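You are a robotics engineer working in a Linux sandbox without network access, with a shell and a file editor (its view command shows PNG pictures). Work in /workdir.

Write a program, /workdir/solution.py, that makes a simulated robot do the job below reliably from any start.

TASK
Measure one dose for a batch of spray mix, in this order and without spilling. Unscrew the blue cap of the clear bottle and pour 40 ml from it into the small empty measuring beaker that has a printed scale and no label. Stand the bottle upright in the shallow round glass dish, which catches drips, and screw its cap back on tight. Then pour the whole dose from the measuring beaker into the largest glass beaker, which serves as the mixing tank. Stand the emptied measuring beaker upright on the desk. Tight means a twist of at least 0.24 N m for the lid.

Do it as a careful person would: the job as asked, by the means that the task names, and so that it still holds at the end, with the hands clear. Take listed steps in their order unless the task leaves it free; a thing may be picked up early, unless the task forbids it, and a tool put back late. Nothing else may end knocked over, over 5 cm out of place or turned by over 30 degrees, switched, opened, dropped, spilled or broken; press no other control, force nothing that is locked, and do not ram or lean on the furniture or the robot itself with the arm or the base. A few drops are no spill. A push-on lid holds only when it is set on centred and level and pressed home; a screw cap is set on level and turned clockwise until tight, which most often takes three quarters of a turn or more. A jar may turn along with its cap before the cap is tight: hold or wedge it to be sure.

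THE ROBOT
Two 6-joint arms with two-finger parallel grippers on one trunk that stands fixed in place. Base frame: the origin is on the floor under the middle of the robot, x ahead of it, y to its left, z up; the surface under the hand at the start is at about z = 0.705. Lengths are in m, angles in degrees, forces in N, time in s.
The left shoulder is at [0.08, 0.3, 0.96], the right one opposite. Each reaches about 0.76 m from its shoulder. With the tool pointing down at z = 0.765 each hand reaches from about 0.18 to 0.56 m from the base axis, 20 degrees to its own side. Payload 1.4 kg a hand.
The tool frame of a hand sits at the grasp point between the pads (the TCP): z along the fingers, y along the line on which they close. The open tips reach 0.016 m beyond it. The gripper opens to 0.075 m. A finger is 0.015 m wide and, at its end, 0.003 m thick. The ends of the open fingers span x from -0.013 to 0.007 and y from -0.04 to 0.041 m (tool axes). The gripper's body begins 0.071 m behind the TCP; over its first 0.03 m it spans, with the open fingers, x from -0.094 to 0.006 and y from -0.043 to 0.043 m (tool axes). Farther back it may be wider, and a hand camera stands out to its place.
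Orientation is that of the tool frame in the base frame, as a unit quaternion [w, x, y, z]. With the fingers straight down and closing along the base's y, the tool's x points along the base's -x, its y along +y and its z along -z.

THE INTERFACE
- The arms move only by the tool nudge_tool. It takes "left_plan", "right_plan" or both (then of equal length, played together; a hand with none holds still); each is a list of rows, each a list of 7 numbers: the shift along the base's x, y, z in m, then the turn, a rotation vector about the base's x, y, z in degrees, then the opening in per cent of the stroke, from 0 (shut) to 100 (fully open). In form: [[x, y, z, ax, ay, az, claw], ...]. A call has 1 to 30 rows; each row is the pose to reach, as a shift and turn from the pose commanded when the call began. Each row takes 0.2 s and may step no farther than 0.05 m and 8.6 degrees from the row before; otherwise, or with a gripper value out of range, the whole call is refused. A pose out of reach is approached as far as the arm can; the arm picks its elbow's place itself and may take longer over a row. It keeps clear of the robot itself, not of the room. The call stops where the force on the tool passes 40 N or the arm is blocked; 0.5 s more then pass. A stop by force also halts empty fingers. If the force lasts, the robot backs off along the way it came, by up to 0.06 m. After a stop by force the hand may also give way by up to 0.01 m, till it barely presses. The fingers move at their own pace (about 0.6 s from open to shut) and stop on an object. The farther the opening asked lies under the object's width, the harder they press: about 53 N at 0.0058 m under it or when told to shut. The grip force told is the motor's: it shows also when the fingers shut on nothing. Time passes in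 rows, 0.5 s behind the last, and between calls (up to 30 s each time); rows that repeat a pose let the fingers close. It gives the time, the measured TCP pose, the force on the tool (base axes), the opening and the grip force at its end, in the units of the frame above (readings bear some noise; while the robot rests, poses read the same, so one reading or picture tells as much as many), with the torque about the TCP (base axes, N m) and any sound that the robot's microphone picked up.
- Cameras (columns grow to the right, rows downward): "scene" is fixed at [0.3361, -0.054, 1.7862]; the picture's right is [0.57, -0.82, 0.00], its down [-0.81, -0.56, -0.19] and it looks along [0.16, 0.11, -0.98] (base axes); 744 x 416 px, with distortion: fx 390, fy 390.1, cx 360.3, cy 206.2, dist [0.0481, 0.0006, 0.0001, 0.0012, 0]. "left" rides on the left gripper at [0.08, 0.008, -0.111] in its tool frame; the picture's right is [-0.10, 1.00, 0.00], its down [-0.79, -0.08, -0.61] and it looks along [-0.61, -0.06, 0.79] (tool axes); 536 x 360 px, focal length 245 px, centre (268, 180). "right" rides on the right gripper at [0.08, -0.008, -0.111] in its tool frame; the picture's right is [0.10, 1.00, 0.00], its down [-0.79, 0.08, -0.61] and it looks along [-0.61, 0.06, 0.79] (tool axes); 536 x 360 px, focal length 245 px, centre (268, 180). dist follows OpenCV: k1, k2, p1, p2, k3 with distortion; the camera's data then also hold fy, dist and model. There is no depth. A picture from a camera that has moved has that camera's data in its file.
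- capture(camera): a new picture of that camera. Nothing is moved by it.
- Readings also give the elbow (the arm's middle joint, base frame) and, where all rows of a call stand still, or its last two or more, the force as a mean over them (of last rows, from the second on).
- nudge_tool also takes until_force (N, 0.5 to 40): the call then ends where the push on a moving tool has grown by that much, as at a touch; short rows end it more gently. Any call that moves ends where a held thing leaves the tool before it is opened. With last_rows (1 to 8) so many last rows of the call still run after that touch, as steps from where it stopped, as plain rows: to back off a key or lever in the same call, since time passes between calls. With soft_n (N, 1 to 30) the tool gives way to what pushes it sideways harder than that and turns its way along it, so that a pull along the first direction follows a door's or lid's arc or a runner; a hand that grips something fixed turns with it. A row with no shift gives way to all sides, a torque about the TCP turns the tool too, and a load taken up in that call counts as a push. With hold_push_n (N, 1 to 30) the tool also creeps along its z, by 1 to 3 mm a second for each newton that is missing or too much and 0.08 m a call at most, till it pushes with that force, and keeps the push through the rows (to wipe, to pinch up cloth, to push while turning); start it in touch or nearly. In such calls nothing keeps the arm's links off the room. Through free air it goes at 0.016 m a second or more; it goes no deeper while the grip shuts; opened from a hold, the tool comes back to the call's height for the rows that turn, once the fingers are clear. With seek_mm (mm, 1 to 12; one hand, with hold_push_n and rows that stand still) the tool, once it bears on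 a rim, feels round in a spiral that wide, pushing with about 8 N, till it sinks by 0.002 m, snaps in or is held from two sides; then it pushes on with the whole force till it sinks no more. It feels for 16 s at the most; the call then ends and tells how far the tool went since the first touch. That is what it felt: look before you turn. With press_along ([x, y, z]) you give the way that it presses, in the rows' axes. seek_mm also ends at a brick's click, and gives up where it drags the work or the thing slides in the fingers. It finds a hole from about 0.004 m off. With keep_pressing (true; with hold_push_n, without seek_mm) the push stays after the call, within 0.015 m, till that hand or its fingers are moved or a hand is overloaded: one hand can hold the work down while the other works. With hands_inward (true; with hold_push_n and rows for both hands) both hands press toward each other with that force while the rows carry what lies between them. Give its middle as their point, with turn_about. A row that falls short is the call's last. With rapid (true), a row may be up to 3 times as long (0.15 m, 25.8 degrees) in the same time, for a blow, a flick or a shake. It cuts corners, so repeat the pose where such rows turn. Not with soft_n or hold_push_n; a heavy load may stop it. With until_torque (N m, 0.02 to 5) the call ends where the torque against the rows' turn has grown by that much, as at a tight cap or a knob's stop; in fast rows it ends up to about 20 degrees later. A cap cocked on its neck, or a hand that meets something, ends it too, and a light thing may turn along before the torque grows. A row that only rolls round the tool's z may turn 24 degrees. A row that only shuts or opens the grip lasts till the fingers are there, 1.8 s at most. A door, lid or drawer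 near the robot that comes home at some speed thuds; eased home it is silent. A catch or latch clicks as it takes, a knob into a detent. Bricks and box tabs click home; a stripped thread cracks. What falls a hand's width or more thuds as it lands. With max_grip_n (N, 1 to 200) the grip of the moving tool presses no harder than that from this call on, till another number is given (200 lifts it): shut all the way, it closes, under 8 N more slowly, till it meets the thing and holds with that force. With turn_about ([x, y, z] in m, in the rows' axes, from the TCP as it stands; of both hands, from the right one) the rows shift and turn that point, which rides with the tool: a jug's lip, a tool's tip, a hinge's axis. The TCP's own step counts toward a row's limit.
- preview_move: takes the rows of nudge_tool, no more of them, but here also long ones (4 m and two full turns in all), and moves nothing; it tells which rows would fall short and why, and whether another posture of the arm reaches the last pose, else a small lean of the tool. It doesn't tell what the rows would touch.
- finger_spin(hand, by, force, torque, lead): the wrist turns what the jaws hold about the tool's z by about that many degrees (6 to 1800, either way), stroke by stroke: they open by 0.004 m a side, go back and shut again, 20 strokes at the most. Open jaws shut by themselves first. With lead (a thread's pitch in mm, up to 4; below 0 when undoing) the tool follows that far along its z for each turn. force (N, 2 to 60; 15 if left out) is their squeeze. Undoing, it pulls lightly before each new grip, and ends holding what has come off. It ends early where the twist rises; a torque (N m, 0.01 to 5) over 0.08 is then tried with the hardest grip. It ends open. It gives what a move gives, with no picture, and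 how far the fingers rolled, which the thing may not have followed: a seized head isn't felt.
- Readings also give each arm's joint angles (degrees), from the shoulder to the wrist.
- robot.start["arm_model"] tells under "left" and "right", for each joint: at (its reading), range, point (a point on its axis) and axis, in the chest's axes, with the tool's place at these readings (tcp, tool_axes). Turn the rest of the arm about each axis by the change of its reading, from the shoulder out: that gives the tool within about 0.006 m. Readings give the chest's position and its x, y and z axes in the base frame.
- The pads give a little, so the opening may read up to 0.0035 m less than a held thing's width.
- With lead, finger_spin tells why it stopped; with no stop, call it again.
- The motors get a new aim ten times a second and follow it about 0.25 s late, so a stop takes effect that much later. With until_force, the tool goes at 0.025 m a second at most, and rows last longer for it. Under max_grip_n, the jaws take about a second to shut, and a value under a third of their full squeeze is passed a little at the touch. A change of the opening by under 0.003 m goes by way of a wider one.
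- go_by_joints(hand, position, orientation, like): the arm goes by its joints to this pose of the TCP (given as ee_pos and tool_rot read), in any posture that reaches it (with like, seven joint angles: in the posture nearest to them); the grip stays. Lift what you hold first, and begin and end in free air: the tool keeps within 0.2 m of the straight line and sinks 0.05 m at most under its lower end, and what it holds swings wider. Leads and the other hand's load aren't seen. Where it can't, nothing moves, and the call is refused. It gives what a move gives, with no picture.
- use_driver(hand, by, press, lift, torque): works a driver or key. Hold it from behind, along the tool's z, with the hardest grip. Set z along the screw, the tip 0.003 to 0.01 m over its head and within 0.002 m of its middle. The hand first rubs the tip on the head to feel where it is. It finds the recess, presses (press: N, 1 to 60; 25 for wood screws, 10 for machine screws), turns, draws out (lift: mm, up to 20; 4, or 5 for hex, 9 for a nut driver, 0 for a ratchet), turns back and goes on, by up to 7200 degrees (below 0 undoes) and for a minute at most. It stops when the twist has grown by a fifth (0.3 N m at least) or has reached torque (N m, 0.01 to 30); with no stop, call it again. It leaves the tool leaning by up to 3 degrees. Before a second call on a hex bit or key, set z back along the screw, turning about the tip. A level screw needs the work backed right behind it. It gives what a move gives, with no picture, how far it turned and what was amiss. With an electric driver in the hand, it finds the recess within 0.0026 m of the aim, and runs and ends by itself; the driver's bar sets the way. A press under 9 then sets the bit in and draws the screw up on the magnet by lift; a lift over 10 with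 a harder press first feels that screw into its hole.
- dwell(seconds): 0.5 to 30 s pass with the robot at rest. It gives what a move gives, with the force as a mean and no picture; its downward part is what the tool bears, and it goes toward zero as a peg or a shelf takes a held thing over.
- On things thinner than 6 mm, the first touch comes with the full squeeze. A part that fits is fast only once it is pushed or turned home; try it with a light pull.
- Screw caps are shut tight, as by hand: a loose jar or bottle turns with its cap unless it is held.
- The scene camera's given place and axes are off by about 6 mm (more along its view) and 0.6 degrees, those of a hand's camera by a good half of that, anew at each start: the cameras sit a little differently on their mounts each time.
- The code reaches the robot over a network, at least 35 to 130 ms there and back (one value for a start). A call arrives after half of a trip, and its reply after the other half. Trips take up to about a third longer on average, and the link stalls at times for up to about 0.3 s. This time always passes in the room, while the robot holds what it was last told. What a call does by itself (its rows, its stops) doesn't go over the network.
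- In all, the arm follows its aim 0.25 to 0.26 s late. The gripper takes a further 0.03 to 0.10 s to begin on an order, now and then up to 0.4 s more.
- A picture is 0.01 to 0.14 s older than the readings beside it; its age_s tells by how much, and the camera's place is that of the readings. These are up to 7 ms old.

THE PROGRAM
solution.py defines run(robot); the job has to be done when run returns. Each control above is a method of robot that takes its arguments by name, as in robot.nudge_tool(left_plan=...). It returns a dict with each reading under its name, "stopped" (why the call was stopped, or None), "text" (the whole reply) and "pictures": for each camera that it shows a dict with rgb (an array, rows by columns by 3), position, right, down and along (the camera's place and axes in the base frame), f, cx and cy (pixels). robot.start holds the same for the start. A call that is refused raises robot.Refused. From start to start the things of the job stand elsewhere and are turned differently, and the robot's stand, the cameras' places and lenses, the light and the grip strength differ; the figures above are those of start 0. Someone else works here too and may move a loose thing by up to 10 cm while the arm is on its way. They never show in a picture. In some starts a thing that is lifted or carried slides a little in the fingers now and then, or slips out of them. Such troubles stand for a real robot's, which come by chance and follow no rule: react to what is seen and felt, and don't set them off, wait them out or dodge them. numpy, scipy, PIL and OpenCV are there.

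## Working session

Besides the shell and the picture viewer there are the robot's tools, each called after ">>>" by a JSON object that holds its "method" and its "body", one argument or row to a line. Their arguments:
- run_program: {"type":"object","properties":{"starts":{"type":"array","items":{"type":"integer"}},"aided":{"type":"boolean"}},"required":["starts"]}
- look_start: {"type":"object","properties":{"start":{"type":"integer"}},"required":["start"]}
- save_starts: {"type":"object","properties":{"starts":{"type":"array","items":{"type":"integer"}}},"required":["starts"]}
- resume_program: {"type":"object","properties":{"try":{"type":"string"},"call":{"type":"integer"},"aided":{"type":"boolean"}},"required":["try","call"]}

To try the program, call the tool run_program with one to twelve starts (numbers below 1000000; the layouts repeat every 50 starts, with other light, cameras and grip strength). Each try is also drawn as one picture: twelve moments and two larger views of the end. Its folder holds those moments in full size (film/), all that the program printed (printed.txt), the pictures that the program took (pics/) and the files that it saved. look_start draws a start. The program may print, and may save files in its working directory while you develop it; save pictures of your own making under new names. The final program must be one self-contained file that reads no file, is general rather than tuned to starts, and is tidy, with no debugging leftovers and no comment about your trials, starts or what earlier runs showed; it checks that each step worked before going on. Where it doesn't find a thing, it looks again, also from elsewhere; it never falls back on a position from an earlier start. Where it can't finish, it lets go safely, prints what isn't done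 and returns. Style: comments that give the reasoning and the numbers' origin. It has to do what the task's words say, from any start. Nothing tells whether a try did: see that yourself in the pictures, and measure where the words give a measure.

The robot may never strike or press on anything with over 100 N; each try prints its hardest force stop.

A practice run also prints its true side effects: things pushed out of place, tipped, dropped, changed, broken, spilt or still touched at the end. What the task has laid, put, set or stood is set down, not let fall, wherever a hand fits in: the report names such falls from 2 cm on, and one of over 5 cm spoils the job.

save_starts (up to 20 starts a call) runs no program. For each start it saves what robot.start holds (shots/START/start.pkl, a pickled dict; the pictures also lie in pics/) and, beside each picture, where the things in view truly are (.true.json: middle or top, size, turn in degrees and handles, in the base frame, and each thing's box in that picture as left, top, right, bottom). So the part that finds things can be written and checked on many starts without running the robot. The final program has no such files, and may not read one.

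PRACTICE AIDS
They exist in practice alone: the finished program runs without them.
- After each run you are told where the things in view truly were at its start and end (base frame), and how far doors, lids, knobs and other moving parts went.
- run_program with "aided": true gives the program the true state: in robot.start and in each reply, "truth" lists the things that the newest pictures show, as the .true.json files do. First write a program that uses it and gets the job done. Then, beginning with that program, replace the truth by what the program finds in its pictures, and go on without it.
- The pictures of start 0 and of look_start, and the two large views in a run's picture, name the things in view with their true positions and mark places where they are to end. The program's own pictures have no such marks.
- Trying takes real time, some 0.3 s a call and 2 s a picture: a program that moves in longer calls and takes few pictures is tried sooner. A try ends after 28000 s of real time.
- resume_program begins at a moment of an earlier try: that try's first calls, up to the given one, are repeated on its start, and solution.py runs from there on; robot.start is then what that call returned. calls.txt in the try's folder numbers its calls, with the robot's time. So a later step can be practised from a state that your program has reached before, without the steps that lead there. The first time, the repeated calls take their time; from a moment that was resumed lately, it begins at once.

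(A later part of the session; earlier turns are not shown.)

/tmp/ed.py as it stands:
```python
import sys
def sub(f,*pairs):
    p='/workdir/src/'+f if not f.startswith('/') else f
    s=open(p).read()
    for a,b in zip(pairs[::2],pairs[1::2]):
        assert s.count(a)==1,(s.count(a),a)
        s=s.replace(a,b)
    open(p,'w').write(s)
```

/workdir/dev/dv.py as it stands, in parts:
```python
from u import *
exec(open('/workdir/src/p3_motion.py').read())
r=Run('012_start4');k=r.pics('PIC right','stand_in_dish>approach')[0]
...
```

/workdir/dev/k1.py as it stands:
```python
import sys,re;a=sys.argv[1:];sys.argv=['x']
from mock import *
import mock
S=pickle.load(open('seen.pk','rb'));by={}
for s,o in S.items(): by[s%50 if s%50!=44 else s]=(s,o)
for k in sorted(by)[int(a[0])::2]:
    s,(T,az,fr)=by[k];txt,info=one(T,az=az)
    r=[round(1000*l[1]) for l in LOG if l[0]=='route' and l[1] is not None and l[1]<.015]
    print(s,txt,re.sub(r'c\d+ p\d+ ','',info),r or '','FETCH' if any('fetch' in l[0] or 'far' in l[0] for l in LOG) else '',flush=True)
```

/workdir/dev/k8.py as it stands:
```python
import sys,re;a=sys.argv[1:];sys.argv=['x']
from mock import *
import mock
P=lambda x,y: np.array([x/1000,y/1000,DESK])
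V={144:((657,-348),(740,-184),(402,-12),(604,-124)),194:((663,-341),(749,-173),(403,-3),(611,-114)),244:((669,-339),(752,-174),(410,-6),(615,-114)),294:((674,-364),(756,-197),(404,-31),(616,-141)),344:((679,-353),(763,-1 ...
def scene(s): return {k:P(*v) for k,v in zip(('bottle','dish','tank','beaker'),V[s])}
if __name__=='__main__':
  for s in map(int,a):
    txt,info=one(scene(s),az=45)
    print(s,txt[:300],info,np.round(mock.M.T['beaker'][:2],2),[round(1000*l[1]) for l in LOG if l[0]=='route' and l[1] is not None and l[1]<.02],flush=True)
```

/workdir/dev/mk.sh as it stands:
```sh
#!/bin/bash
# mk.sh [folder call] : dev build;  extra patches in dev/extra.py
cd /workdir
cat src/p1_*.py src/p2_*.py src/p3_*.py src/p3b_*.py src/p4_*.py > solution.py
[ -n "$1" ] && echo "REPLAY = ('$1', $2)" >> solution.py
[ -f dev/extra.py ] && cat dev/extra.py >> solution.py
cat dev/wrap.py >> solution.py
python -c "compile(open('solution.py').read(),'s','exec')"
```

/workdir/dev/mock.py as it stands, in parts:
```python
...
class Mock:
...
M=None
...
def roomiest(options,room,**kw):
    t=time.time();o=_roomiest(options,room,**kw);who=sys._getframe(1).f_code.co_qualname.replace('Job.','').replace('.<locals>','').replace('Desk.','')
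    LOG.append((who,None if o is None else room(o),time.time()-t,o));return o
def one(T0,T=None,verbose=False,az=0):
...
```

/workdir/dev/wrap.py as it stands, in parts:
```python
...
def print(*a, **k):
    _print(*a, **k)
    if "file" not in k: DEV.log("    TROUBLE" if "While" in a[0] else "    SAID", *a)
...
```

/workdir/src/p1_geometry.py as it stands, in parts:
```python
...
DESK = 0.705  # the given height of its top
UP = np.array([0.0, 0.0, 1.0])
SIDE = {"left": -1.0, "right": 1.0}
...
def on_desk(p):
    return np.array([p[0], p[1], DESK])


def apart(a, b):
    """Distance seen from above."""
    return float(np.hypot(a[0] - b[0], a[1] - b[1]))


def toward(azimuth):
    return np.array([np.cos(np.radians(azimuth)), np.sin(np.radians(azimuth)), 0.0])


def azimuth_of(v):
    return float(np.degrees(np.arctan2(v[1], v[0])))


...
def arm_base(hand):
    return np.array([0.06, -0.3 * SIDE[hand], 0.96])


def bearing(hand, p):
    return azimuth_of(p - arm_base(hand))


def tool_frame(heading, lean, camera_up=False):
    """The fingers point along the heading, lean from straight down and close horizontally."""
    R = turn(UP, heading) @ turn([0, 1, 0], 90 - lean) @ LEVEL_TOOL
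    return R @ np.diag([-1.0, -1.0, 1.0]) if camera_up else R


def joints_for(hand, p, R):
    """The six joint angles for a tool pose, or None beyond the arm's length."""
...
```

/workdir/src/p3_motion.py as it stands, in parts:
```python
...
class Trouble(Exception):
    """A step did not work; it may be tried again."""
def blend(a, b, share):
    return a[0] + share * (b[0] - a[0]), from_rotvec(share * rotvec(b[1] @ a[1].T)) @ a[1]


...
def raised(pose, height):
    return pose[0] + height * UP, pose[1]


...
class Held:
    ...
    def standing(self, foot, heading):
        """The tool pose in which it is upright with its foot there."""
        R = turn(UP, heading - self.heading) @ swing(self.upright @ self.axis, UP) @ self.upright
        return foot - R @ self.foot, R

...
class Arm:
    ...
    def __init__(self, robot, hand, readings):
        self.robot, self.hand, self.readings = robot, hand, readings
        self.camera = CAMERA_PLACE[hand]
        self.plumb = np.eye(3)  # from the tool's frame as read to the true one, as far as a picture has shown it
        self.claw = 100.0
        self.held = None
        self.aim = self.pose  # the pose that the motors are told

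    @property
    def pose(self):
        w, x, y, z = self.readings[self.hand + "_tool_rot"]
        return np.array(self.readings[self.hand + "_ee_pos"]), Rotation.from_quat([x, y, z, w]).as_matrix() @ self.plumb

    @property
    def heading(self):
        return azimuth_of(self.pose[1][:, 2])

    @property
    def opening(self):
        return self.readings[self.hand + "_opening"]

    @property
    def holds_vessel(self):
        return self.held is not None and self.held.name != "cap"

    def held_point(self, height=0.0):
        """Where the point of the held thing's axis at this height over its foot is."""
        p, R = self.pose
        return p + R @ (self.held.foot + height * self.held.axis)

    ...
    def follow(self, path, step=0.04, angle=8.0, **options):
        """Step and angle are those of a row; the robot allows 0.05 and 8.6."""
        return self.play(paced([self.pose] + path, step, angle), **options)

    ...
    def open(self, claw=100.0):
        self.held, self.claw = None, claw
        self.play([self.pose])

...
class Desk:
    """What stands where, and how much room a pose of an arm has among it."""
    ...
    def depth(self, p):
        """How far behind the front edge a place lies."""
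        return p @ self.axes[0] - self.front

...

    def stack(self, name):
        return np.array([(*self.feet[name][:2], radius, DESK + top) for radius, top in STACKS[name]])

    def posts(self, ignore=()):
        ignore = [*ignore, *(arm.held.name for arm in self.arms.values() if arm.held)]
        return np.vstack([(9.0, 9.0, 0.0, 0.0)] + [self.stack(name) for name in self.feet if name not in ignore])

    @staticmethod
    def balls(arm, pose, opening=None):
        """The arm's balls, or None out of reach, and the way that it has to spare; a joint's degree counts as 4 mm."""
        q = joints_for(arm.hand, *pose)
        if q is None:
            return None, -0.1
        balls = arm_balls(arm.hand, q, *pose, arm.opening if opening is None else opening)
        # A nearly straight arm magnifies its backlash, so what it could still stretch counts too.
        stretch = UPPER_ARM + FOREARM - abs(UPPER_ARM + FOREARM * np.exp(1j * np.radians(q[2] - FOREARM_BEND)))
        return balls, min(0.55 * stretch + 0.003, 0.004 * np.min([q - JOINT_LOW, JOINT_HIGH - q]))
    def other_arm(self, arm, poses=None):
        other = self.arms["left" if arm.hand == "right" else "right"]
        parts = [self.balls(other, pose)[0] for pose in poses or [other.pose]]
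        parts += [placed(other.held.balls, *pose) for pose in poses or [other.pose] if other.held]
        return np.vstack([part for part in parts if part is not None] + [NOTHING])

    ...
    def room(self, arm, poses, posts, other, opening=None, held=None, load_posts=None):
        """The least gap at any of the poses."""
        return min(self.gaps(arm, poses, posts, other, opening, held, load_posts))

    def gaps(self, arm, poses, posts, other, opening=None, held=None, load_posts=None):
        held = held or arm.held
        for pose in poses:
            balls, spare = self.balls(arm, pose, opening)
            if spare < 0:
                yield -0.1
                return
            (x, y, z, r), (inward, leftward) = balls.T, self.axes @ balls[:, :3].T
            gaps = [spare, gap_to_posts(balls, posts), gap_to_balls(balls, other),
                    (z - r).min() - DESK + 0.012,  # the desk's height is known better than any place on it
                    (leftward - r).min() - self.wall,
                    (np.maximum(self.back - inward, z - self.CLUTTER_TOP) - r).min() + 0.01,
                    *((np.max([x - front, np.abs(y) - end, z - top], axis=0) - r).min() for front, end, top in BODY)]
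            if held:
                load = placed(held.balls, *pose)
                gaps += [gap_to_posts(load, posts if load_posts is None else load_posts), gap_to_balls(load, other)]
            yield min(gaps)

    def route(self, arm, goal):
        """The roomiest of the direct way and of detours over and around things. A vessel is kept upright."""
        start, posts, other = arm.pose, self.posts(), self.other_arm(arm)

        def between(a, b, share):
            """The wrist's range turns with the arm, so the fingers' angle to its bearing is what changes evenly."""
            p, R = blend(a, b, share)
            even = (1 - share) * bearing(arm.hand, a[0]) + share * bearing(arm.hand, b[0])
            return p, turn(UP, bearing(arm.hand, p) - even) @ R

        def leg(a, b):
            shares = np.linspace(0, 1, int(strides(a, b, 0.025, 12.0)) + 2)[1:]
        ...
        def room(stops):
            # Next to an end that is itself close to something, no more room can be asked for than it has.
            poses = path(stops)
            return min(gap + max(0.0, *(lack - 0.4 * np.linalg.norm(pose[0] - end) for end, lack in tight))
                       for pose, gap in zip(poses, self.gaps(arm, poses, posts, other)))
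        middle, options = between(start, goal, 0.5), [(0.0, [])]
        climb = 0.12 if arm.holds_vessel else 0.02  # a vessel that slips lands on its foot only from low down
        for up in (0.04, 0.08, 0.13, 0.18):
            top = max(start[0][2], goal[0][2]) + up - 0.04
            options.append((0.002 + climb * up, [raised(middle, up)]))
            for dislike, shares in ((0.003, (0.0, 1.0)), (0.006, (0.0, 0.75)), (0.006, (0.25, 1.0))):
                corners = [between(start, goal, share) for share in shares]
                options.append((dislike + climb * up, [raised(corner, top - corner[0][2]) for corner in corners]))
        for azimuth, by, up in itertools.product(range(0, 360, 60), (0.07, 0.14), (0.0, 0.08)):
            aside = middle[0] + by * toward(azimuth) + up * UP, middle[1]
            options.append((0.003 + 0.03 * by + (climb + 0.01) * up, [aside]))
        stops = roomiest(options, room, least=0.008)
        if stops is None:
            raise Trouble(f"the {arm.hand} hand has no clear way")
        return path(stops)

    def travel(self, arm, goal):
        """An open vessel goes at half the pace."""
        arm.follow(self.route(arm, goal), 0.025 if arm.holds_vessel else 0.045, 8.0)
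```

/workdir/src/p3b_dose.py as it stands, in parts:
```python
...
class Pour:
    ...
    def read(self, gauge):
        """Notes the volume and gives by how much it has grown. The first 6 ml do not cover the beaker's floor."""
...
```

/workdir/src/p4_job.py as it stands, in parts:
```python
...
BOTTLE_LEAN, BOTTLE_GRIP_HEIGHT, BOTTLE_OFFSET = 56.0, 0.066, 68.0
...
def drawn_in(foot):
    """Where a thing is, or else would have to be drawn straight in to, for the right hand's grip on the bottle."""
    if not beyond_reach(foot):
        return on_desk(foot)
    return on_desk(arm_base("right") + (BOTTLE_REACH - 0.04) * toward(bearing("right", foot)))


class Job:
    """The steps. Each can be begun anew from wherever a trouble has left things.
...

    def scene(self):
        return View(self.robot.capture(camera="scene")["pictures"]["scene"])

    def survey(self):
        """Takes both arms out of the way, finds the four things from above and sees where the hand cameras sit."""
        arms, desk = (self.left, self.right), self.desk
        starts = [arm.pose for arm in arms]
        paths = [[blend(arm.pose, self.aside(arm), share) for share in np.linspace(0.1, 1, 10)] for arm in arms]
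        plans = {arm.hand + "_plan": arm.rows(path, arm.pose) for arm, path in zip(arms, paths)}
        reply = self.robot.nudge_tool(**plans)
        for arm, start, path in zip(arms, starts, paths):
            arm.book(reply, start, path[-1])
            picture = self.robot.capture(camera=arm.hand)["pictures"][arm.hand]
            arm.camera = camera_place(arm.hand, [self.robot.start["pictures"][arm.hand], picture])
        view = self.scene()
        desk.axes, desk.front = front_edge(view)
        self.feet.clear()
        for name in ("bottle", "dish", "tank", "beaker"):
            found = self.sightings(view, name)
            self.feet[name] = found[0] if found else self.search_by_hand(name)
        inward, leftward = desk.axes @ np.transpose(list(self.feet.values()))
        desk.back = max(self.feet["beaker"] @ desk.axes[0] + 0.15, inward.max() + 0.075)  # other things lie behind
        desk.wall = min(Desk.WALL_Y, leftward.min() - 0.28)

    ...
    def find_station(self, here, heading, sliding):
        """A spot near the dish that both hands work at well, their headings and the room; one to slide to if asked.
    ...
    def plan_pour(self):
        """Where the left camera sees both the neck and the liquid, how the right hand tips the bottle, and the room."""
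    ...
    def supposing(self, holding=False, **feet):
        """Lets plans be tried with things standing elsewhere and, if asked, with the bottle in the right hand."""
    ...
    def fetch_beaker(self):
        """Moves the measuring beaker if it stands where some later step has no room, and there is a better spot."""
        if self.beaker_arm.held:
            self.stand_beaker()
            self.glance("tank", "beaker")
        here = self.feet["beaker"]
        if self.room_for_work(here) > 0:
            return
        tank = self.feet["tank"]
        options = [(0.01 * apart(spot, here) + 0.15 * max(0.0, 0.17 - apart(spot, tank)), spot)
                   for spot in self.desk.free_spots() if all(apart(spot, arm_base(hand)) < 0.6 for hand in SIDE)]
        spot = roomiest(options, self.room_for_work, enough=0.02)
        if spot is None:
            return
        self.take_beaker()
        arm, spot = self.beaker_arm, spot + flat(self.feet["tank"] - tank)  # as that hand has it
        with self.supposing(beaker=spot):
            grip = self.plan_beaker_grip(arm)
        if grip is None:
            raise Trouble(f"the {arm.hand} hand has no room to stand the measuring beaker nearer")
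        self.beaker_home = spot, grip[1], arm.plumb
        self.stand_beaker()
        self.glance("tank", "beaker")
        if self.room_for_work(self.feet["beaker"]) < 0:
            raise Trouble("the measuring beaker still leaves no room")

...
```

```bash
cd /workdir/dev; cat > k9.py <<'E'
import sys;a=sys.argv[1:];sys.argv=['x']
from k8 import *
T=scene(int(a[0]));mock.M=M=Mock(T);M.T0=T;M.az=45
job=Job(M);job.survey()
ys=np.arange(.26,-.25,-.04)
print('     '+' '.join('%11.2f'%y for y in ys))
for x in np.arange(.64,.25,-.04):
    row=[]
    for y in ys:
        spot=np.array([x,y,DESK])
        if not (0.05<job.desk.depth(spot)<job.desk.back-job.desk.front-.06) or max(apart(spot,arm_base(h)) for h in SIDE)>.66 or apart(spot,T['tank'])<.085: row.append(' '*11);continue
        dish=drawn_in(job.feet['dish'])
        with job.supposing(holding=True,beaker=spot,dish=dish):
            pour=job.plan_pour();st=pour and job.find_station(dish,bearing('right',dish)+68,True)
        br=None
        if st:
            with job.supposing(beaker=spot,bottle=job.feet['dish']): br=max(map(job.beaker_room,(job.left,job.right)))
        f=lambda v:'  -' if v is None else '%3.0f'%max(-99,1000*v)
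        row.append(f(pour and pour[-1])+' '+f(st and st[-1])+' '+f(br))
    print('%.2f '%x+'|'.join(row),flush=True)
E
time python k9.py 244
```

```text
Traceback (most recent call last):
  File "/workdir/dev/k9.py", line 3, in <module>
    T=scene(int(a[0]));mock.M=M=Mock(T);M.T0=T;M.az=45
                ~^^^
IndexError: list index out of range

real	0m0.465s
user	0m0.562s
sys	0m0.061s
```

```bash
cd /workdir/dev; sed -i 's/^import sys;a=sys.argv\[1:\]/import sys;A=sys.argv[1:]/; s/int(a\[0\])/int(A[0])/' k9.py; time python k9.py 244
```

```text
            0.26        0.22        0.18        0.14        0.10        0.06        0.02       -0.02       -0.06       -0.10       -0.14       -0.18       -0.22
0.64            |           |           |           |           |           |           |           |           |           |           |           |           
0.60            |           |           |           |           |           |  -   -   -|  -   -   -|  -   -   -|           |           |           |           
0.56            |           |           |           |           |  -   -   -|  -   -   -|  -   -   -|  9   5  23| 15   -   -|           |           |           
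0.52            |           |           |           |  -   -   -|  -   -   -|  8   5   5|  -   -   -| 11   -   -| 20   -   -| 25   -   -|           |           
0.48            |           |           |  -   -   -|  -   -   -|  -   -   -|           |           |  8   -   -| 22   -   -|           |           |           
0.44            |           |  -   -   -|  -   -   -|  -   -   -|           |           |           |           |           |           |           |           
0.40            |  -   -   -|  -   -   -|  -   -   -|  -   -   -|           |           |           |           |           |           |           |           
0.36   -   -   -|  -   -   -|  -   -   -|  -   -   -|  -   -   -|           |           |           |           |           |           |           |           
0.32   -   -   -|  -   -   -|  9   9  23|  -   -   -|  -   -   -|  -   -   -|           |           |           |           |           |           |           
0.28   -   -   -|  -   -   -|  4   9  23|  -   -   -|  -   -   -|           |           |           |           |           |           |           |           
real	0m10.142s
user	0m10.282s
sys	0m0.024s
```

```bash
cd /workdir/dev; cat > k3.py <<'E'
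import sys;A=sys.argv[1:];sys.argv=['x']
from k8 import *
_route=Desk.route
def route(self,arm,goal):
    try: return _route(self,arm,goal)
    except Trouble:
        job=mock.M.job;pr=lambda *a: print(*a,file=sys.stderr)
        pr('FAIL',arm.hand,np.round(arm.pose[0],3),round(arm.heading),'->',np.round(goal[0],3),round(azimuth_of(goal[1][:,2])))
        pr('left',np.round(job.left.pose[0],3),round(job.left.heading),{k:np.round(v[:2],3) for k,v in self.feet.items()},job.station)
        posts,other=self.posts(),self.other_arm(arm)
        for up in (0,.04,.08,.13,.18):
            top=max(arm.pose[0][2],goal[0][2])+up-.04
            a_,b_=[raised(e,max(0,top-e[0][2])) for e in (arm.pose,goal)]
            ps=[blend(a_,b_,s) for s in np.linspace(0,1,12)]
            pr(up,[round(1000*self.room(arm,[p],posts,other)) for p in ps],[round(1000*self.balls(arm,p)[1]) for p in ps])
        sys.exit()
Desk.route=route
print(one(scene(int(A[0])),az=45))
E
time python k3.py 244
```

```text
FAIL right [ 0.62  -0.334  0.892] 70 -> [ 0.641 -0.277  0.905] 63
left [0.19 0.4  0.93] 35 {'bottle': array([ 0.64, -0.28]), 'dish': array([ 0.596, -0.202]), 'tank': array([ 0.41 , -0.006]), 'beaker': array([ 0.46, -0.1 ])} None
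0 [-100, -100, 7, -100, -100, -100, -100, -100, -100, -100, -100, 19] [-100, -100, 7, -53, -114, -174, -233, -205, -148, -91, -36, 19]
0.04 [-100, -100, 5, -100, -100, -100, -100, -100, -100, -100, -100, 19] [-100, -100, 5, -53, -114, -174, -233, -205, -148, -91, -36, 19]
0.08 [-100, -100, -100, -100, -100, -100, -100, -100, -100, -100, -100, 17] [-100, -100, -100, -53, -114, -174, -233, -205, -148, -91, -36, 17]
0.13 [-100, -100, -100, -100, -100, -100, -100, -100, -100, -100, -100, 10] [-100, -100, -100, -100, -100, -174, -233, -205, -148, -91, -36, 10]
0.18 [-100, -100, -100, -100, -100, -100, -100, -100, -100, -100, -100, -100] [-100, -100, -100, -100, -100, -100, -100, -100, -100, -100, -100, -100]

real	0m35.412s
user	0m35.426s
sys	0m0.048s
```

```bash
cd /workdir; grep -n "aside" src/*.py; cat > /tmp/e3.py <<'E'
from ed import sub
sub('p3_motion.py',
'''    def route(self, arm, goal):
        """The roomiest of the direct way and of detours over and around things. A vessel is kept upright."""
        start, posts, other = arm.pose, self.posts(), self.other_arm(arm)
''','''    def route(self, arm, start, goal):
        """The roomiest of the direct way and of detours over and around things, or None. A vessel is kept upright."""
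        posts, other = self.posts(), self.other_arm(arm)
''',
'''            aside = middle[0] + by * toward(azimuth) + up * UP, middle[1]
            options.append((0.003 + 0.03 * by + (climb + 0.01) * up, [aside]))
        stops = roomiest(options, room, least=0.008)
        if stops is None:
            raise Trouble(f"the {arm.hand} hand has no clear way")
        return path(stops)

    def travel(self, arm, goal):
        """An open vessel goes at half the pace."""
        arm.follow(self.route(arm, goal), 0.025 if arm.holds_vessel else 0.045, 8.0)
''','''            stop = middle[0] + by * toward(azimuth) + up * UP, middle[1]
            options.append((0.003 + 0.03 * by + (climb + 0.01) * up, [stop]))
        stops = roomiest(options, room, least=0.008)
        return None if stops is None else path(stops)

    def travel(self, arm, goal):
        """Where there is no way from here, there may be one from aside. An open vessel goes at half the pace."""
        ways = [self.route(arm, arm.pose, goal)]
        if None in ways:
            ways = [self.route(arm, arm.pose, arm.aside), self.route(arm, arm.aside, goal)]
        if None in ways:
            raise Trouble(f"the {arm.hand} hand has no clear way")
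        for path in ways:
            arm.follow(path, 0.025 if arm.holds_vessel else 0.045, 8.0)
''',
'''    def held_point(self, height=0.0):
''','''    @property
    def aside(self):
        """A pose in which the arm hides nothing of the work from the scene camera."""
        side = SIDE[self.hand]
        if self.holds_vessel:
            foot = on_desk(arm_base(self.hand) + 0.36 * toward(-22 * side)) + 0.15 * UP  # higher than any of the things
            return self.held.standing(foot, -22 * side + BOTTLE_OFFSET * (self.held.name == "bottle"))
        return np.array([0.19, -0.40 * side, 0.93]), tool_frame(-35 * side, 0)

    def held_point(self, height=0.0):
''')
import re
p='/workdir/src/p4_job.py';s=open(p).read()
a=s.index('    @staticmethod\n    def aside(arm)');b=s.index('    def scene(self)')
s=s[:a]+s[b:]
s=re.sub(r'self\.aside\(([a-z.]+)\)',r'\1.aside',s)
open(p,'w').write(s)
sub('/workdir/dev/mock.py','self.aside(arm)','arm.aside')
E
PYTHONPATH=/tmp python /tmp/e3.py; grep -n "aside" src/p4_job.py; cd dev; cat > k10.py <<'E'
import sys,re;A=sys.argv[1:];sys.argv=['x']
from k8 import *
for s in range(int(A[0]),int(A[1])):
    g=np.random.default_rng(s);T0=dict(bottle=P(671,-349),beaker=P(615,-120),dish=P(753,-179),tank=P(406,-10))
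    d=np.r_[g.normal(0,[.007,.012]),0];T={k:v+d+np.r_[g.normal(0,.002,2),0] for k,v in T0.items()}
    txt,info=one(T,az=45)
    print(s,txt[:200],re.sub(r'c\d+ p\d+ ','',info),np.round(mock.M.T['beaker'][:2],2),[l[1] and round(1000*l[1]) for l in LOG if l[0]=='route' and (l[1] is None or l[1]<.02)],flush=True)
E
(python k8.py 244 > o1.txt; python k10.py 0 5 >> o1.txt &  python k10.py 5 11 > o2.txt; wait); cat o1.txt o2.txt
```

```text
src/p3_motion.py:332:            aside = middle[0] + by * toward(azimuth) + up * UP, middle[1]
src/p3_motion.py:333:            options.append((0.003 + 0.03 * by + (climb + 0.01) * up, [aside]))
src/p4_job.py:62:    def aside(arm):
src/p4_job.py:77:        paths = [[blend(arm.pose, self.aside(arm), share) for share in np.linspace(0.1, 1, 10)] for arm in arms]
src/p4_job.py:127:            if (arm is seeker or not arm.holds_vessel) and apart(arm.pose[0], self.aside(arm)[0]) > 0.03:
src/p4_job.py:128:                self.desk.travel(arm, self.aside(arm))
src/p4_job.py:157:                desk.travel(arm, self.aside(arm))
src/p4_job.py:453:        """Every stroke ends where the first began, so that the bottle is not drawn aside little by little."""
src/p4_job.py:635:        self.desk.travel(self.left, self.aside(self.left))
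src/p4_job.py:646:        self.desk.travel(right, self.aside(right))
src/p4_job.py:716:                self.desk.travel(arm, self.aside(arm))
src/p4_job.py:878:        self.desk.travel(arm, self.aside(arm))
src/p4_job.py:1000:            self.set_aside(self.right)
src/p4_job.py:1035:    def set_aside(self, arm):
src/p4_job.py:1071:            self.attempt(f"free the {arm.hand} hand", lambda: arm.held and self.set_aside(arm))
68:        paths = [[blend(arm.pose, arm.aside, share) for share in np.linspace(0.1, 1, 10)] for arm in arms]
118:            if (arm is seeker or not arm.holds_vessel) and apart(arm.pose[0], arm.aside[0]) > 0.03:
119:                self.desk.travel(arm, arm.aside)
148:                desk.travel(arm, arm.aside)
444:        """Every stroke ends where the first began, so that the bottle is not drawn aside little by little."""
626:        self.desk.travel(self.left, self.left.aside)
637:        self.desk.travel(right, right.aside)
707:                self.desk.travel(arm, arm.aside)
869:        self.desk.travel(arm, arm.aside)
991:            self.set_aside(self.right)
1026:    def set_aside(self, arm):
1062:            self.attempt(f"free the {arm.hand} hand", lambda: arm.held and self.set_aside(arm))
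244 39.9 ml.   dv0.33 RIGHT t405 c267 p77 cpu40 spare-99 W(0.54,0.00) drag0.27 plan_pour:4 find_station:5 plan_beaker_grip:5 plan_emptying:18 fetch_beaker:18 route:15 withdraw:11 fetch_dish:7 set_aside:11 take_bottle.plan:19 [ 0.46 -0.1 ] [15, 15]
0 39.9 ml.   dv0.33 t406 cpu45 spare11 W(0.52,-0.02) drag0.28 plan_pour:4 find_station:6 plan_beaker_grip:6 plan_emptying:18 fetch_beaker:12 route:13 fetch_dish:11 [0.3  0.18] [14, 13]
1 39.9 ml.   dv0.33 t402 cpu34 spare5 W(0.52,-0.02) drag0.28 plan_pour:4 find_station:6 plan_beaker_grip:6 plan_emptying:18 fetch_beaker:12 route:9 fetch_dish:11 [0.28 0.2 ] [13, 9]
2 39.9 ml.   dv0.33 t401 cpu41 spare11 W(0.52,-0.04) drag0.27 plan_pour:4 find_station:8 plan_beaker_grip:6 plan_emptying:18 fetch_beaker:14 route:8 fetch_dish:11 [0.3  0.18] [8, 13]
3 39.9 ml.   dv0.33 t403 cpu32 spare11 W(0.52,-0.06) drag0.29 plan_pour:5 find_station:8 plan_beaker_grip:6 plan_emptying:18 fetch_beaker:19 route:15 fetch_dish:11 [0.28 0.18] [19, 15]
4 39.9 ml.   dv0.32 t397 cpu44 spare5 W(0.50,-0.04) drag0.28 plan_pour:4 find_station:11 plan_beaker_grip:4 plan_emptying:18 fetch_beaker:14 route:9 fetch_dish:11 [0.3  0.18] [9, 13]
5 39.9 ml.   dv0.32 t402 cpu42 spare11 W(0.52,-0.04) drag0.28 plan_pour:5 find_station:8 plan_beaker_grip:6 plan_emptying:18 fetch_beaker:18 route:10 fetch_dish:11 [0.28 0.18] [10, 15]
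6 While trying to pour 40 ml into the measuring beaker: the right hand has no clear way While trying to pour 40 ml into the measuring beaker: the right hand has no clear way While trying to pour 40 ml i t187 cpu37 spare7 W(0.52,-0.02) drag0.28 plan_pour:4 find_station:11 plan_beaker_grip:6 plan_emptying:18 fetch_beaker:6 route:20 withdraw:-6 fetch_dish:7 set_aside:13 [0.3 0.2] [None, None, None, None, None, None, None, None, None, None, 20]
7 39.9 ml.   dv0.33 t401 cpu42 spare5 W(0.52,-0.02) drag0.28 plan_pour:4 find_station:6 plan_beaker_grip:6 plan_emptying:18 fetch_beaker:12 route:9 fetch_dish:11 [0.28 0.2 ] [9, 9]
8 39.9 ml.   dv0.31 t400 cpu23 spare11 W(0.50,-0.04) drag0.28 plan_pour:4 find_station:10 plan_beaker_grip:8 plan_emptying:18 route:13 fetch_dish:11 [0.28 0.18] [13, 15]
9 While trying to pour 40 ml into the measuring beaker: the right hand has no clear way While trying to pour 40 ml into the measuring beaker: the right hand has no clear way While trying to pour 40 ml i t186 cpu48 spare5 W(0.50,-0.04) drag0.28 plan_pour:4 find_station:6 plan_beaker_grip:6 plan_emptying:18 fetch_beaker:12 withdraw:-10 fetch_dish:11 set_aside:10 [0.32 0.18] [None, None, None, None, None, None, None, None, None, None]
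10 39.9 ml.   dv0.32 t402 cpu42 spare11 W(0.52,-0.04) drag0.27 plan_pour:4 find_station:8 plan_beaker_grip:6 plan_emptying:18 fetch_beaker:17 route:11 fetch_dish:11 [0.28 0.18] [11, 15]
```

```bash
cd /workdir/dev; cat > k3.py <<'E'
import sys;A=sys.argv[1:];sys.argv=['x']
from k8 import *
_route=Desk.route
def route(self,arm,start,goal):
    o=_route(self,arm,start,goal)
    if o is None:
        job=mock.M.job;pr=lambda *a: print(*a,file=sys.stderr)
        pr('FAIL',arm.hand,np.round(start[0],3),round(arm.heading),'->',np.round(goal[0],3),round(azimuth_of(goal[1][:,2])),joints_for(arm.hand,*goal).round())
        pr('left',np.round(job.left.pose[0],3),round(job.left.heading),{k:np.round(v[:2],3) for k,v in self.feet.items()},job.station)
        posts,other=self.posts(),self.other_arm(arm)
        for up in (0,.04,.08,.13,.18):
            top=max(start[0][2],goal[0][2])+up-.04
            a_,b_=[raised(e,max(0,top-e[0][2])) for e in (start,goal)]
            ps=[blend(a_,b_,s) for s in np.linspace(0,1,12)]
            pr(up,[round(1000*self.room(arm,[p],posts,other)) for p in ps],[round(1000*self.balls(arm,p)[1]) for p in ps])
        sys.exit()
    return o
Desk.route=route
g=np.random.default_rng(int(A[0]));T0=dict(bottle=P(671,-349),beaker=P(615,-120),dish=P(753,-179),tank=P(406,-10))
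d=np.r_[g.normal(0,[.007,.012]),0];T={k:v+d+np.r_[g.normal(0,.002,2),0] for k,v in T0.items()}
print(one(T,az=45))
E
python k3.py 6 2>o1.txt & python k3.py 9; wait; cat o1.txt
```

```text
FAIL right [ 0.52  -0.017  0.804] 99 -> [0.383 0.202 0.809] 121 [ 42.  82.  35.  48.  35. 108.]
left [0.291 0.283 0.83 ] -15 {'bottle': array([ 0.52, -0.02]), 'beaker': array([0.3, 0.2]), 'dish': array([ 0.594, -0.189]), 'tank': array([0.414, 0.012])} (array([ 0.52 , -0.02 ,  0.705]), 99.32869286780416, -94.82448915695679)
0 [21, 4, -8, -22, -28, -37, -40, -33, -30, -21, -5, 5] [27, 28, 29, 29, 28, 27, 25, 23, 20, 17, 12, 8]
0.04 [21, 4, -8, -20, -28, -37, -37, -33, -30, -21, -5, 5] [27, 28, 29, 29, 28, 27, 25, 23, 20, 17, 12, 8]
0.08 [23, 9, 2, -7, -8, 1, -8, -15, -15, -15, -5, 8] [27, 28, 29, 29, 28, 27, 25, 23, 20, 17, 13, 8]
0.13 [25, 17, 9, 5, 5, 8, 16, 21, 18, 14, 10, 6] [25, 26, 26, 26, 26, 25, 23, 21, 18, 14, 10, 6]
0.18 [19, 20, 21, 21, 20, 19, 18, 15, 13, 9, 5, -100] [19, 20, 21, 21, 20, 19, 18, 15, 13, 9, 5, -100]FAIL right [ 0.5   -0.037  0.804] 99 -> [0.403 0.178 0.809] 119 [ 38.  79.  42.  45.  35. 107.]
left [0.336 0.31  0.804] -15 {'bottle': array([ 0.5 , -0.04]), 'beaker': array([0.32, 0.18]), 'dish': array([ 0.596, -0.203]), 'tank': array([ 0.4  , -0.009])} (array([ 0.5  , -0.04 ,  0.705]), 98.57922687248902, -97.69424046668918)
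0 [16, 2, -7, -18, -23, -28, -34, -27, -13, -9, 2, 12] [40, 40, 40, 39, 37, 35, 33, 30, 26, 22, 17, 12]
0.04 [16, 2, -7, -18, -20, -28, -34, -27, -13, -9, 2, 12] [40, 40, 40, 39, 37, 35, 33, 30, 26, 22, 17, 12]
0.08 [18, 7, 4, -2, -1, 3, 3, -8, -12, -9, 2, 12] [41, 41, 40, 39, 37, 35, 33, 30, 26, 22, 17, 12]
0.13 [26, 15, 10, 6, 7, 12, 22, 27, 24, 19, 15, 10] [38, 38, 37, 36, 35, 33, 30, 27, 24, 19, 15, 10]
0.18 [32, 32, 32, 31, 29, 27, 25, 22, 18, 14, 10, 5] [32, 32, 32, 31, 29, 27, 25, 22, 18, 14, 10, 5]
```

```bash
cd /workdir; cat > /tmp/e4.py <<'E'
from ed import sub
sub('p3_motion.py',
'''    def gaps(self, arm, poses, posts, other, opening=None, held=None, load_posts=None):
''','''    def gaps(self, arm, poses, posts, other, opening=None, held=None, load_posts=None, slack=0.0):
''',
'gaps = [spare, gap_to_posts','gaps = [spare + slack, gap_to_posts',
'''            poses = path(stops)
            return min(gap + max(0.0, *(lack - 0.4 * np.linalg.norm(pose[0] - end) for end, lack in tight))
                       for pose, gap in zip(poses, self.gaps(arm, poses, posts, other)))
''','''            # In passing, the joints need nothing to spare.
            poses = path(stops)
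            return min(gap + max(0.0, *(lack - 0.4 * np.linalg.norm(pose[0] - end) for end, lack in tight))
                       for pose, gap in zip(poses, self.gaps(arm, poses, posts, other, slack=0.008)))
''')
E
PYTHONPATH=/tmp python /tmp/e4.py; cd dev; (python k10.py 6 7 > o1.txt; python k10.py 11 17 >> o1.txt &  python k10.py 9 10 > o2.txt; python k10.py 17 22 >> o2.txt; wait); cat o1.txt o2.txt
```

```text
6 39.9 ml.   dv0.34 t411 cpu33 spare6 W(0.52,-0.02) drag0.28 plan_pour:4 find_station:10 plan_beaker_grip:6 plan_emptying:18 fetch_beaker:6 route:12 fetch_dish:7 [0.3 0.2] [None, 12, 13]
11 39.9 ml.   dv0.33 t403 cpu32 spare6 W(0.52,-0.02) drag0.27 plan_pour:4 find_station:6 plan_beaker_grip:6 plan_emptying:18 fetch_beaker:12 choose_beaker_arm:11 route:13 fetch_dish:11 [0.28 0.2 ] [13, 15]
12 39.9 ml.   dv0.33 t401 cpu32 spare6 W(0.52,-0.02) drag0.28 plan_pour:4 find_station:5 plan_beaker_grip:6 plan_emptying:18 fetch_beaker:12 route:13 fetch_dish:11 [0.28 0.2 ] [13, 15]
13 39.9 ml.   dv0.34 t406 cpu29 spare7 W(0.54,0.00) drag0.32 plan_pour:4 find_station:7 plan_beaker_grip:16 plan_emptying:14 fetch_beaker:20 choose_beaker_arm:19 route:15 fetch_dish:8 [0.28 0.18] [19, 15]
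14 39.9 ml.   dv0.33 t401 cpu32 spare11 W(0.52,-0.04) drag0.28 plan_pour:5 find_station:8 plan_beaker_grip:6 plan_emptying:18 fetch_beaker:16 route:15 fetch_dish:11 [0.3  0.18] [17, 15]
15 39.9 ml.   dv0.31 t400 cpu43 spare5 W(0.50,-0.04) drag0.28 plan_pour:4 find_station:11 plan_beaker_grip:5 plan_emptying:18 fetch_beaker:16 route:8 fetch_dish:11 [0.3  0.18] [8, 15]
16 39.9 ml.   dv0.33 RIGHT t408 cpu37 spare-99 W(0.54,0.00) drag0.27 plan_pour:4 find_station:6 plan_beaker_grip:6 plan_emptying:18 fetch_beaker:18 route:18 withdraw:11 fetch_dish:6 set_aside:11 take_bottle.plan:19 [ 0.46 -0.1 ] [None, 18]
9 39.9 ml.   dv0.32 t393 cpu43 spare6 W(0.50,-0.04) drag0.28 plan_pour:4 find_station:6 plan_beaker_grip:6 plan_emptying:18 fetch_beaker:12 route:13 fetch_dish:11 [0.32 0.18] [13, 15]
17 39.9 ml.   dv0.33 t405 cpu31 spare8 W(0.52,-0.02) drag0.29 plan_pour:4 find_station:8 plan_beaker_grip:6 plan_emptying:18 fetch_beaker:12 route:15 fetch_dish:10 [0.28 0.2 ] [18, 15]
18 39.9 ml.   dv0.32 t401 cpu35 spare11 W(0.52,-0.04) drag0.27 plan_pour:4 find_station:8 plan_beaker_grip:6 plan_emptying:18 fetch_beaker:15 route:15 fetch_dish:11 [0.3  0.18] [17, 15]
19 39.9 ml.   dv0.33 t404 cpu31 spare6 W(0.52,-0.02) drag0.27 plan_pour:4 find_station:6 plan_beaker_grip:6 plan_emptying:18 fetch_beaker:12 route:13 fetch_dish:11 [0.28 0.2 ] [13, 15]
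20 39.9 ml.   dv0.32 t402 cpu32 spare7 W(0.52,-0.02) drag0.27 plan_pour:4 find_station:6 plan_beaker_grip:6 plan_emptying:18 fetch_beaker:12 choose_beaker_arm:11 route:13 fetch_dish:11 [0.28 0.2 ] [13, 15]
21 39.9 ml.   dv0.33 RIGHT t413 cpu29 spare8 W(0.54,0.02) drag0.28 plan_pour:4 find_station:6 plan_beaker_grip:6 plan_emptying:18 fetch_beaker:18 route:11 fetch_dish:10 set_aside:15 [ 0.46 -0.08] [11, 14]
```

```bash
cd /workdir; cat > /tmp/e5.py <<'E'
from ed import sub
sub('p4_job.py','0.01 * apart(spot, here) + 0.15 * max(0.0, 0.17 - apart(spot, tank))','0.01 * apart(spot, here) + 0.2 * max(0.0, 0.17 - apart(spot, tank))')
E
PYTHONPATH=/tmp python /tmp/e5.py; cd dev; (python k1.py 0 > m_a.txt & python k1.py 1 > m_b.txt; wait); cat m_a.txt m_b.txt | sort -n | cut -c1-200
```

```text
14 39.9 ml.   dv0.17 t286 cpu3 spare19 W(0.32,-0.10) drag0.10 find_station:14 plan_emptying:7  
20 39.9 ml.   dv0.17 t289 cpu3 spare2 W(0.44,-0.10) drag0.08 plan_pour:9 plan_emptying:18  
22 39.9 ml.   dv0.17 t288 cpu3 spare14 W(0.36,-0.14) drag0.11 plan_pour:19 find_station:17 plan_emptying:10  
24 39.9 ml.   dv0.14 t292 cpu6 spare7 W(0.34,-0.10) drag0.20 find_station:19 plan_emptying:18  
25 39.9 ml.   dv0.17 t295 cpu4 spare18 W(0.40,-0.14) drag0.18 find_station:19 plan_emptying:18  
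26 39.9 ml.   dv0.17 t294 cpu4 spare5 W(0.40,-0.14) drag0.18 find_station:19 plan_emptying:18  
28 39.9 ml.   dv0.11 t290 cpu5 spare14 W(0.30,-0.19) drag0.19 plan_emptying:18  
30 39.9 ml.   dv0.17 t288 cpu3 spare10 W(0.36,-0.16) drag0.20 find_station:18 plan_emptying:18  
32 39.9 ml.   dv0.17 t290 cpu5 spare5 W(0.38,-0.12) drag0.16 plan_pour:16 find_station:18 plan_emptying:7  
33 39.9 ml.   dv0.17 t291 cpu4 spare18 W(0.40,-0.14) drag0.18 find_station:19 plan_emptying:18  
34 39.9 ml.   dv0.17 t285 cpu7 spare7 W(0.36,-0.19) drag0.12 plan_pour:13 find_station:19 plan_emptying:5  
35 39.9 ml.   dv0.17 t291 cpu4 spare6 W(0.40,-0.14) drag0.20 plan_pour:17 find_station:19 plan_emptying:7  
36 39.9 ml.   dv0.17 t295 cpu4 spare13 W(0.40,-0.14) drag0.25 find_station:19 plan_emptying:7  
37 39.9 ml.   dv0.17 t286 cpu3 spare6 W(0.41,-0.10) drag0.15 find_station:17 plan_emptying:18  
38 39.9 ml.   dv0.17 t285 cpu3 spare8 W(0.40,-0.14) drag0.12 find_station:19 plan_emptying:18  
39 39.9 ml.   dv0.17 t285 cpu4 spare7 W(0.37,-0.07) drag0.19 plan_emptying:18  
40 39.9 ml.   dv0.17 t294 cpu4 spare19 W(0.32,-0.20) drag0.20 find_station:19 plan_emptying:7 take_bottle.plan:18  
41 39.9 ml.   dv0.17 t284 cpu2 spare17 W(0.40,-0.14) drag0.14 find_station:19 plan_emptying:7 route:20  
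42 39.9 ml.   dv0.17 t296 cpu3 spare17 W(0.35,-0.13) drag0.23 plan_emptying:18  
43 39.9 ml.   dv0.17 t292 cpu2 spare5 W(0.42,-0.12) drag0.20 plan_pour:20 find_station:18 plan_emptying:18  
44 39.9 ml.   dv0.33 t401 cpu28 spare11 W(0.52,-0.04) drag0.28 plan_pour:4 find_station:8 plan_beaker_grip:6 plan_emptying:18 fetch_beaker:12 route:9 fetch_dish:11 [9, 15] FETCH
45 39.9 ml.   dv0.17 t284 cpu4 spare7 W(0.43,-0.11) drag0.00 plan_emptying:5  
46 39.9 ml.   dv0.17 t287 cpu3 spare4 W(0.42,-0.10) drag0.19 plan_pour:17 find_station:20 plan_emptying:18 take_bottle.plan:18  
47 39.9 ml.   dv0.17 t292 cpu3 spare16 W(0.40,-0.16) drag0.13 plan_pour:19 find_station:18 plan_emptying:15  
48 39.9 ml.   dv0.17 t292 cpu3 spare4 W(0.42,-0.12) drag0.23 plan_pour:17 find_station:18 plan_emptying:18  
49 39.9 ml.   dv0.17 t290 cpu5 spare5 W(0.38,-0.14) drag0.16 plan_emptying:18  
52 39.9 ml.   dv0.17 t289 cpu4 spare10 W(0.40,-0.14) drag0.14 find_station:19 plan_beaker_grip:13 plan_emptying:14 choose_beaker_arm:13  
73 39.9 ml.   dv0.17 t290 cpu5 spare3 W(0.40,-0.14) drag0.19 plan_pour:10 find_station:19 plan_emptying:18  
77 39.9 ml.   dv0.17 t293 cpu5 spare7 W(0.40,-0.12) drag0.13 plan_beaker_grip:17 plan_emptying:14 choose_beaker_arm:17  
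79 39.9 ml.   dv0.17 t287 cpu3 spare9 W(0.40,-0.12) drag0.10 plan_emptying:18 route:20  
94 39.9 ml.   dv0.34 t404 cpu26 spare5 W(0.52,-0.02) drag0.28 plan_pour:4 find_station:10 plan_beaker_grip:6 plan_emptying:18 fetch_beaker:11 route:13 fetch_dish:7 [13, 15] FETCH
104 39.9 ml.   dv0.17 t294 cpu4 spare13 W(0.40,-0.14) drag0.19 find_station:19 plan_emptying:18 take_bottle.plan:18  
105 39.9 ml.   dv0.17 t295 cpu3 spare4 W(0.42,-0.12) drag0.22 plan_pour:17 find_station:18 plan_emptying:18 take_bottle.plan:19  
106 39.9 ml.   dv0.17 t298 cpu5 spare18 W(0.38,-0.14) drag0.24 plan_emptying:18  
110 39.9 ml.   dv0.17 t292 cpu4 spare11 W(0.40,-0.14) drag0.17 find_station:19 plan_emptying:18  
111 39.9 ml.   dv0.17 t300 cpu3 spare11 W(0.36,-0.16) drag0.20 find_station:18 plan_emptying:18  
118 39.9 ml.   dv0.17 t303 cpu3 spare10 W(0.36,-0.16) drag0.30 find_station:18 plan_emptying:7  
119 39.9 ml.   dv0.17 t295 cpu5 spare14 W(0.40,-0.14) drag0.25 find_station:19 plan_emptying:18  
131 39.9 ml.   dv0.17 RIGHT t297 cpu5 spare7 W(0.40,-0.14) drag0.17 plan_pour:12 find_station:19 plan_emptying:7 route:19 choose_beaker_arm:12  
151 39.9 ml.   dv0.17 t295 cpu4 spare15 W(0.32,-0.20) drag0.21 find_station:19 plan_emptying:18  
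153 39.9 ml.   dv0.17 t299 cpu4 spare8 W(0.36,-0.14) drag0.27 find_station:19 plan_emptying:18  
157 39.9 ml.   dv0.14 t295 cpu4 spare7 W(0.38,-0.15) drag0.17 plan_emptying:18  
158 39.9 ml.   dv0.14 t293 cpu8 spare7 W(0.40,-0.14) drag0.18 find_station:19 plan_emptying:18  
159 39.9 ml.   dv0.17 t295 cpu3 spare5 W(0.40,-0.16) drag0.20 plan_pour:16 find_station:18 plan_beaker_grip:17 plan_emptying:16 withdraw:17 choose_beaker_arm:17  
162 39.9 ml.   dv0.17 t291 cpu3 spare5 W(0.40,-0.14) drag0.15 plan_pour:18 find_station:19 plan_emptying:18  
163 39.9 ml.   dv0.17 t288 cpu4 spare8 W(0.40,-0.14) drag0.12 find_station:19 plan_emptying:18  
166 39.9 ml.   dv0.17 t294 cpu5 spare3 W(0.40,-0.05) drag0.21 plan_pour:11 find_station:18 plan_emptying:11 choose_beaker_arm:16  
167 39.9 ml.   dv0.17 t285 cpu4 spare7 W(0.44,-0.10) drag0.06 plan_emptying:18  
271 39.9 ml.   dv0.17 t286 cpu4 spare9 W(0.38,-0.12) drag0.14 find_station:18 plan_emptying:7  
```

```bash
cd /workdir; dev/mk.sh; rm -rf src_bak13b; cp -r src src_bak13b; df -h /workdir | tail -1
```

```text
/dev/vda        252G   10G   72G  13% /
```

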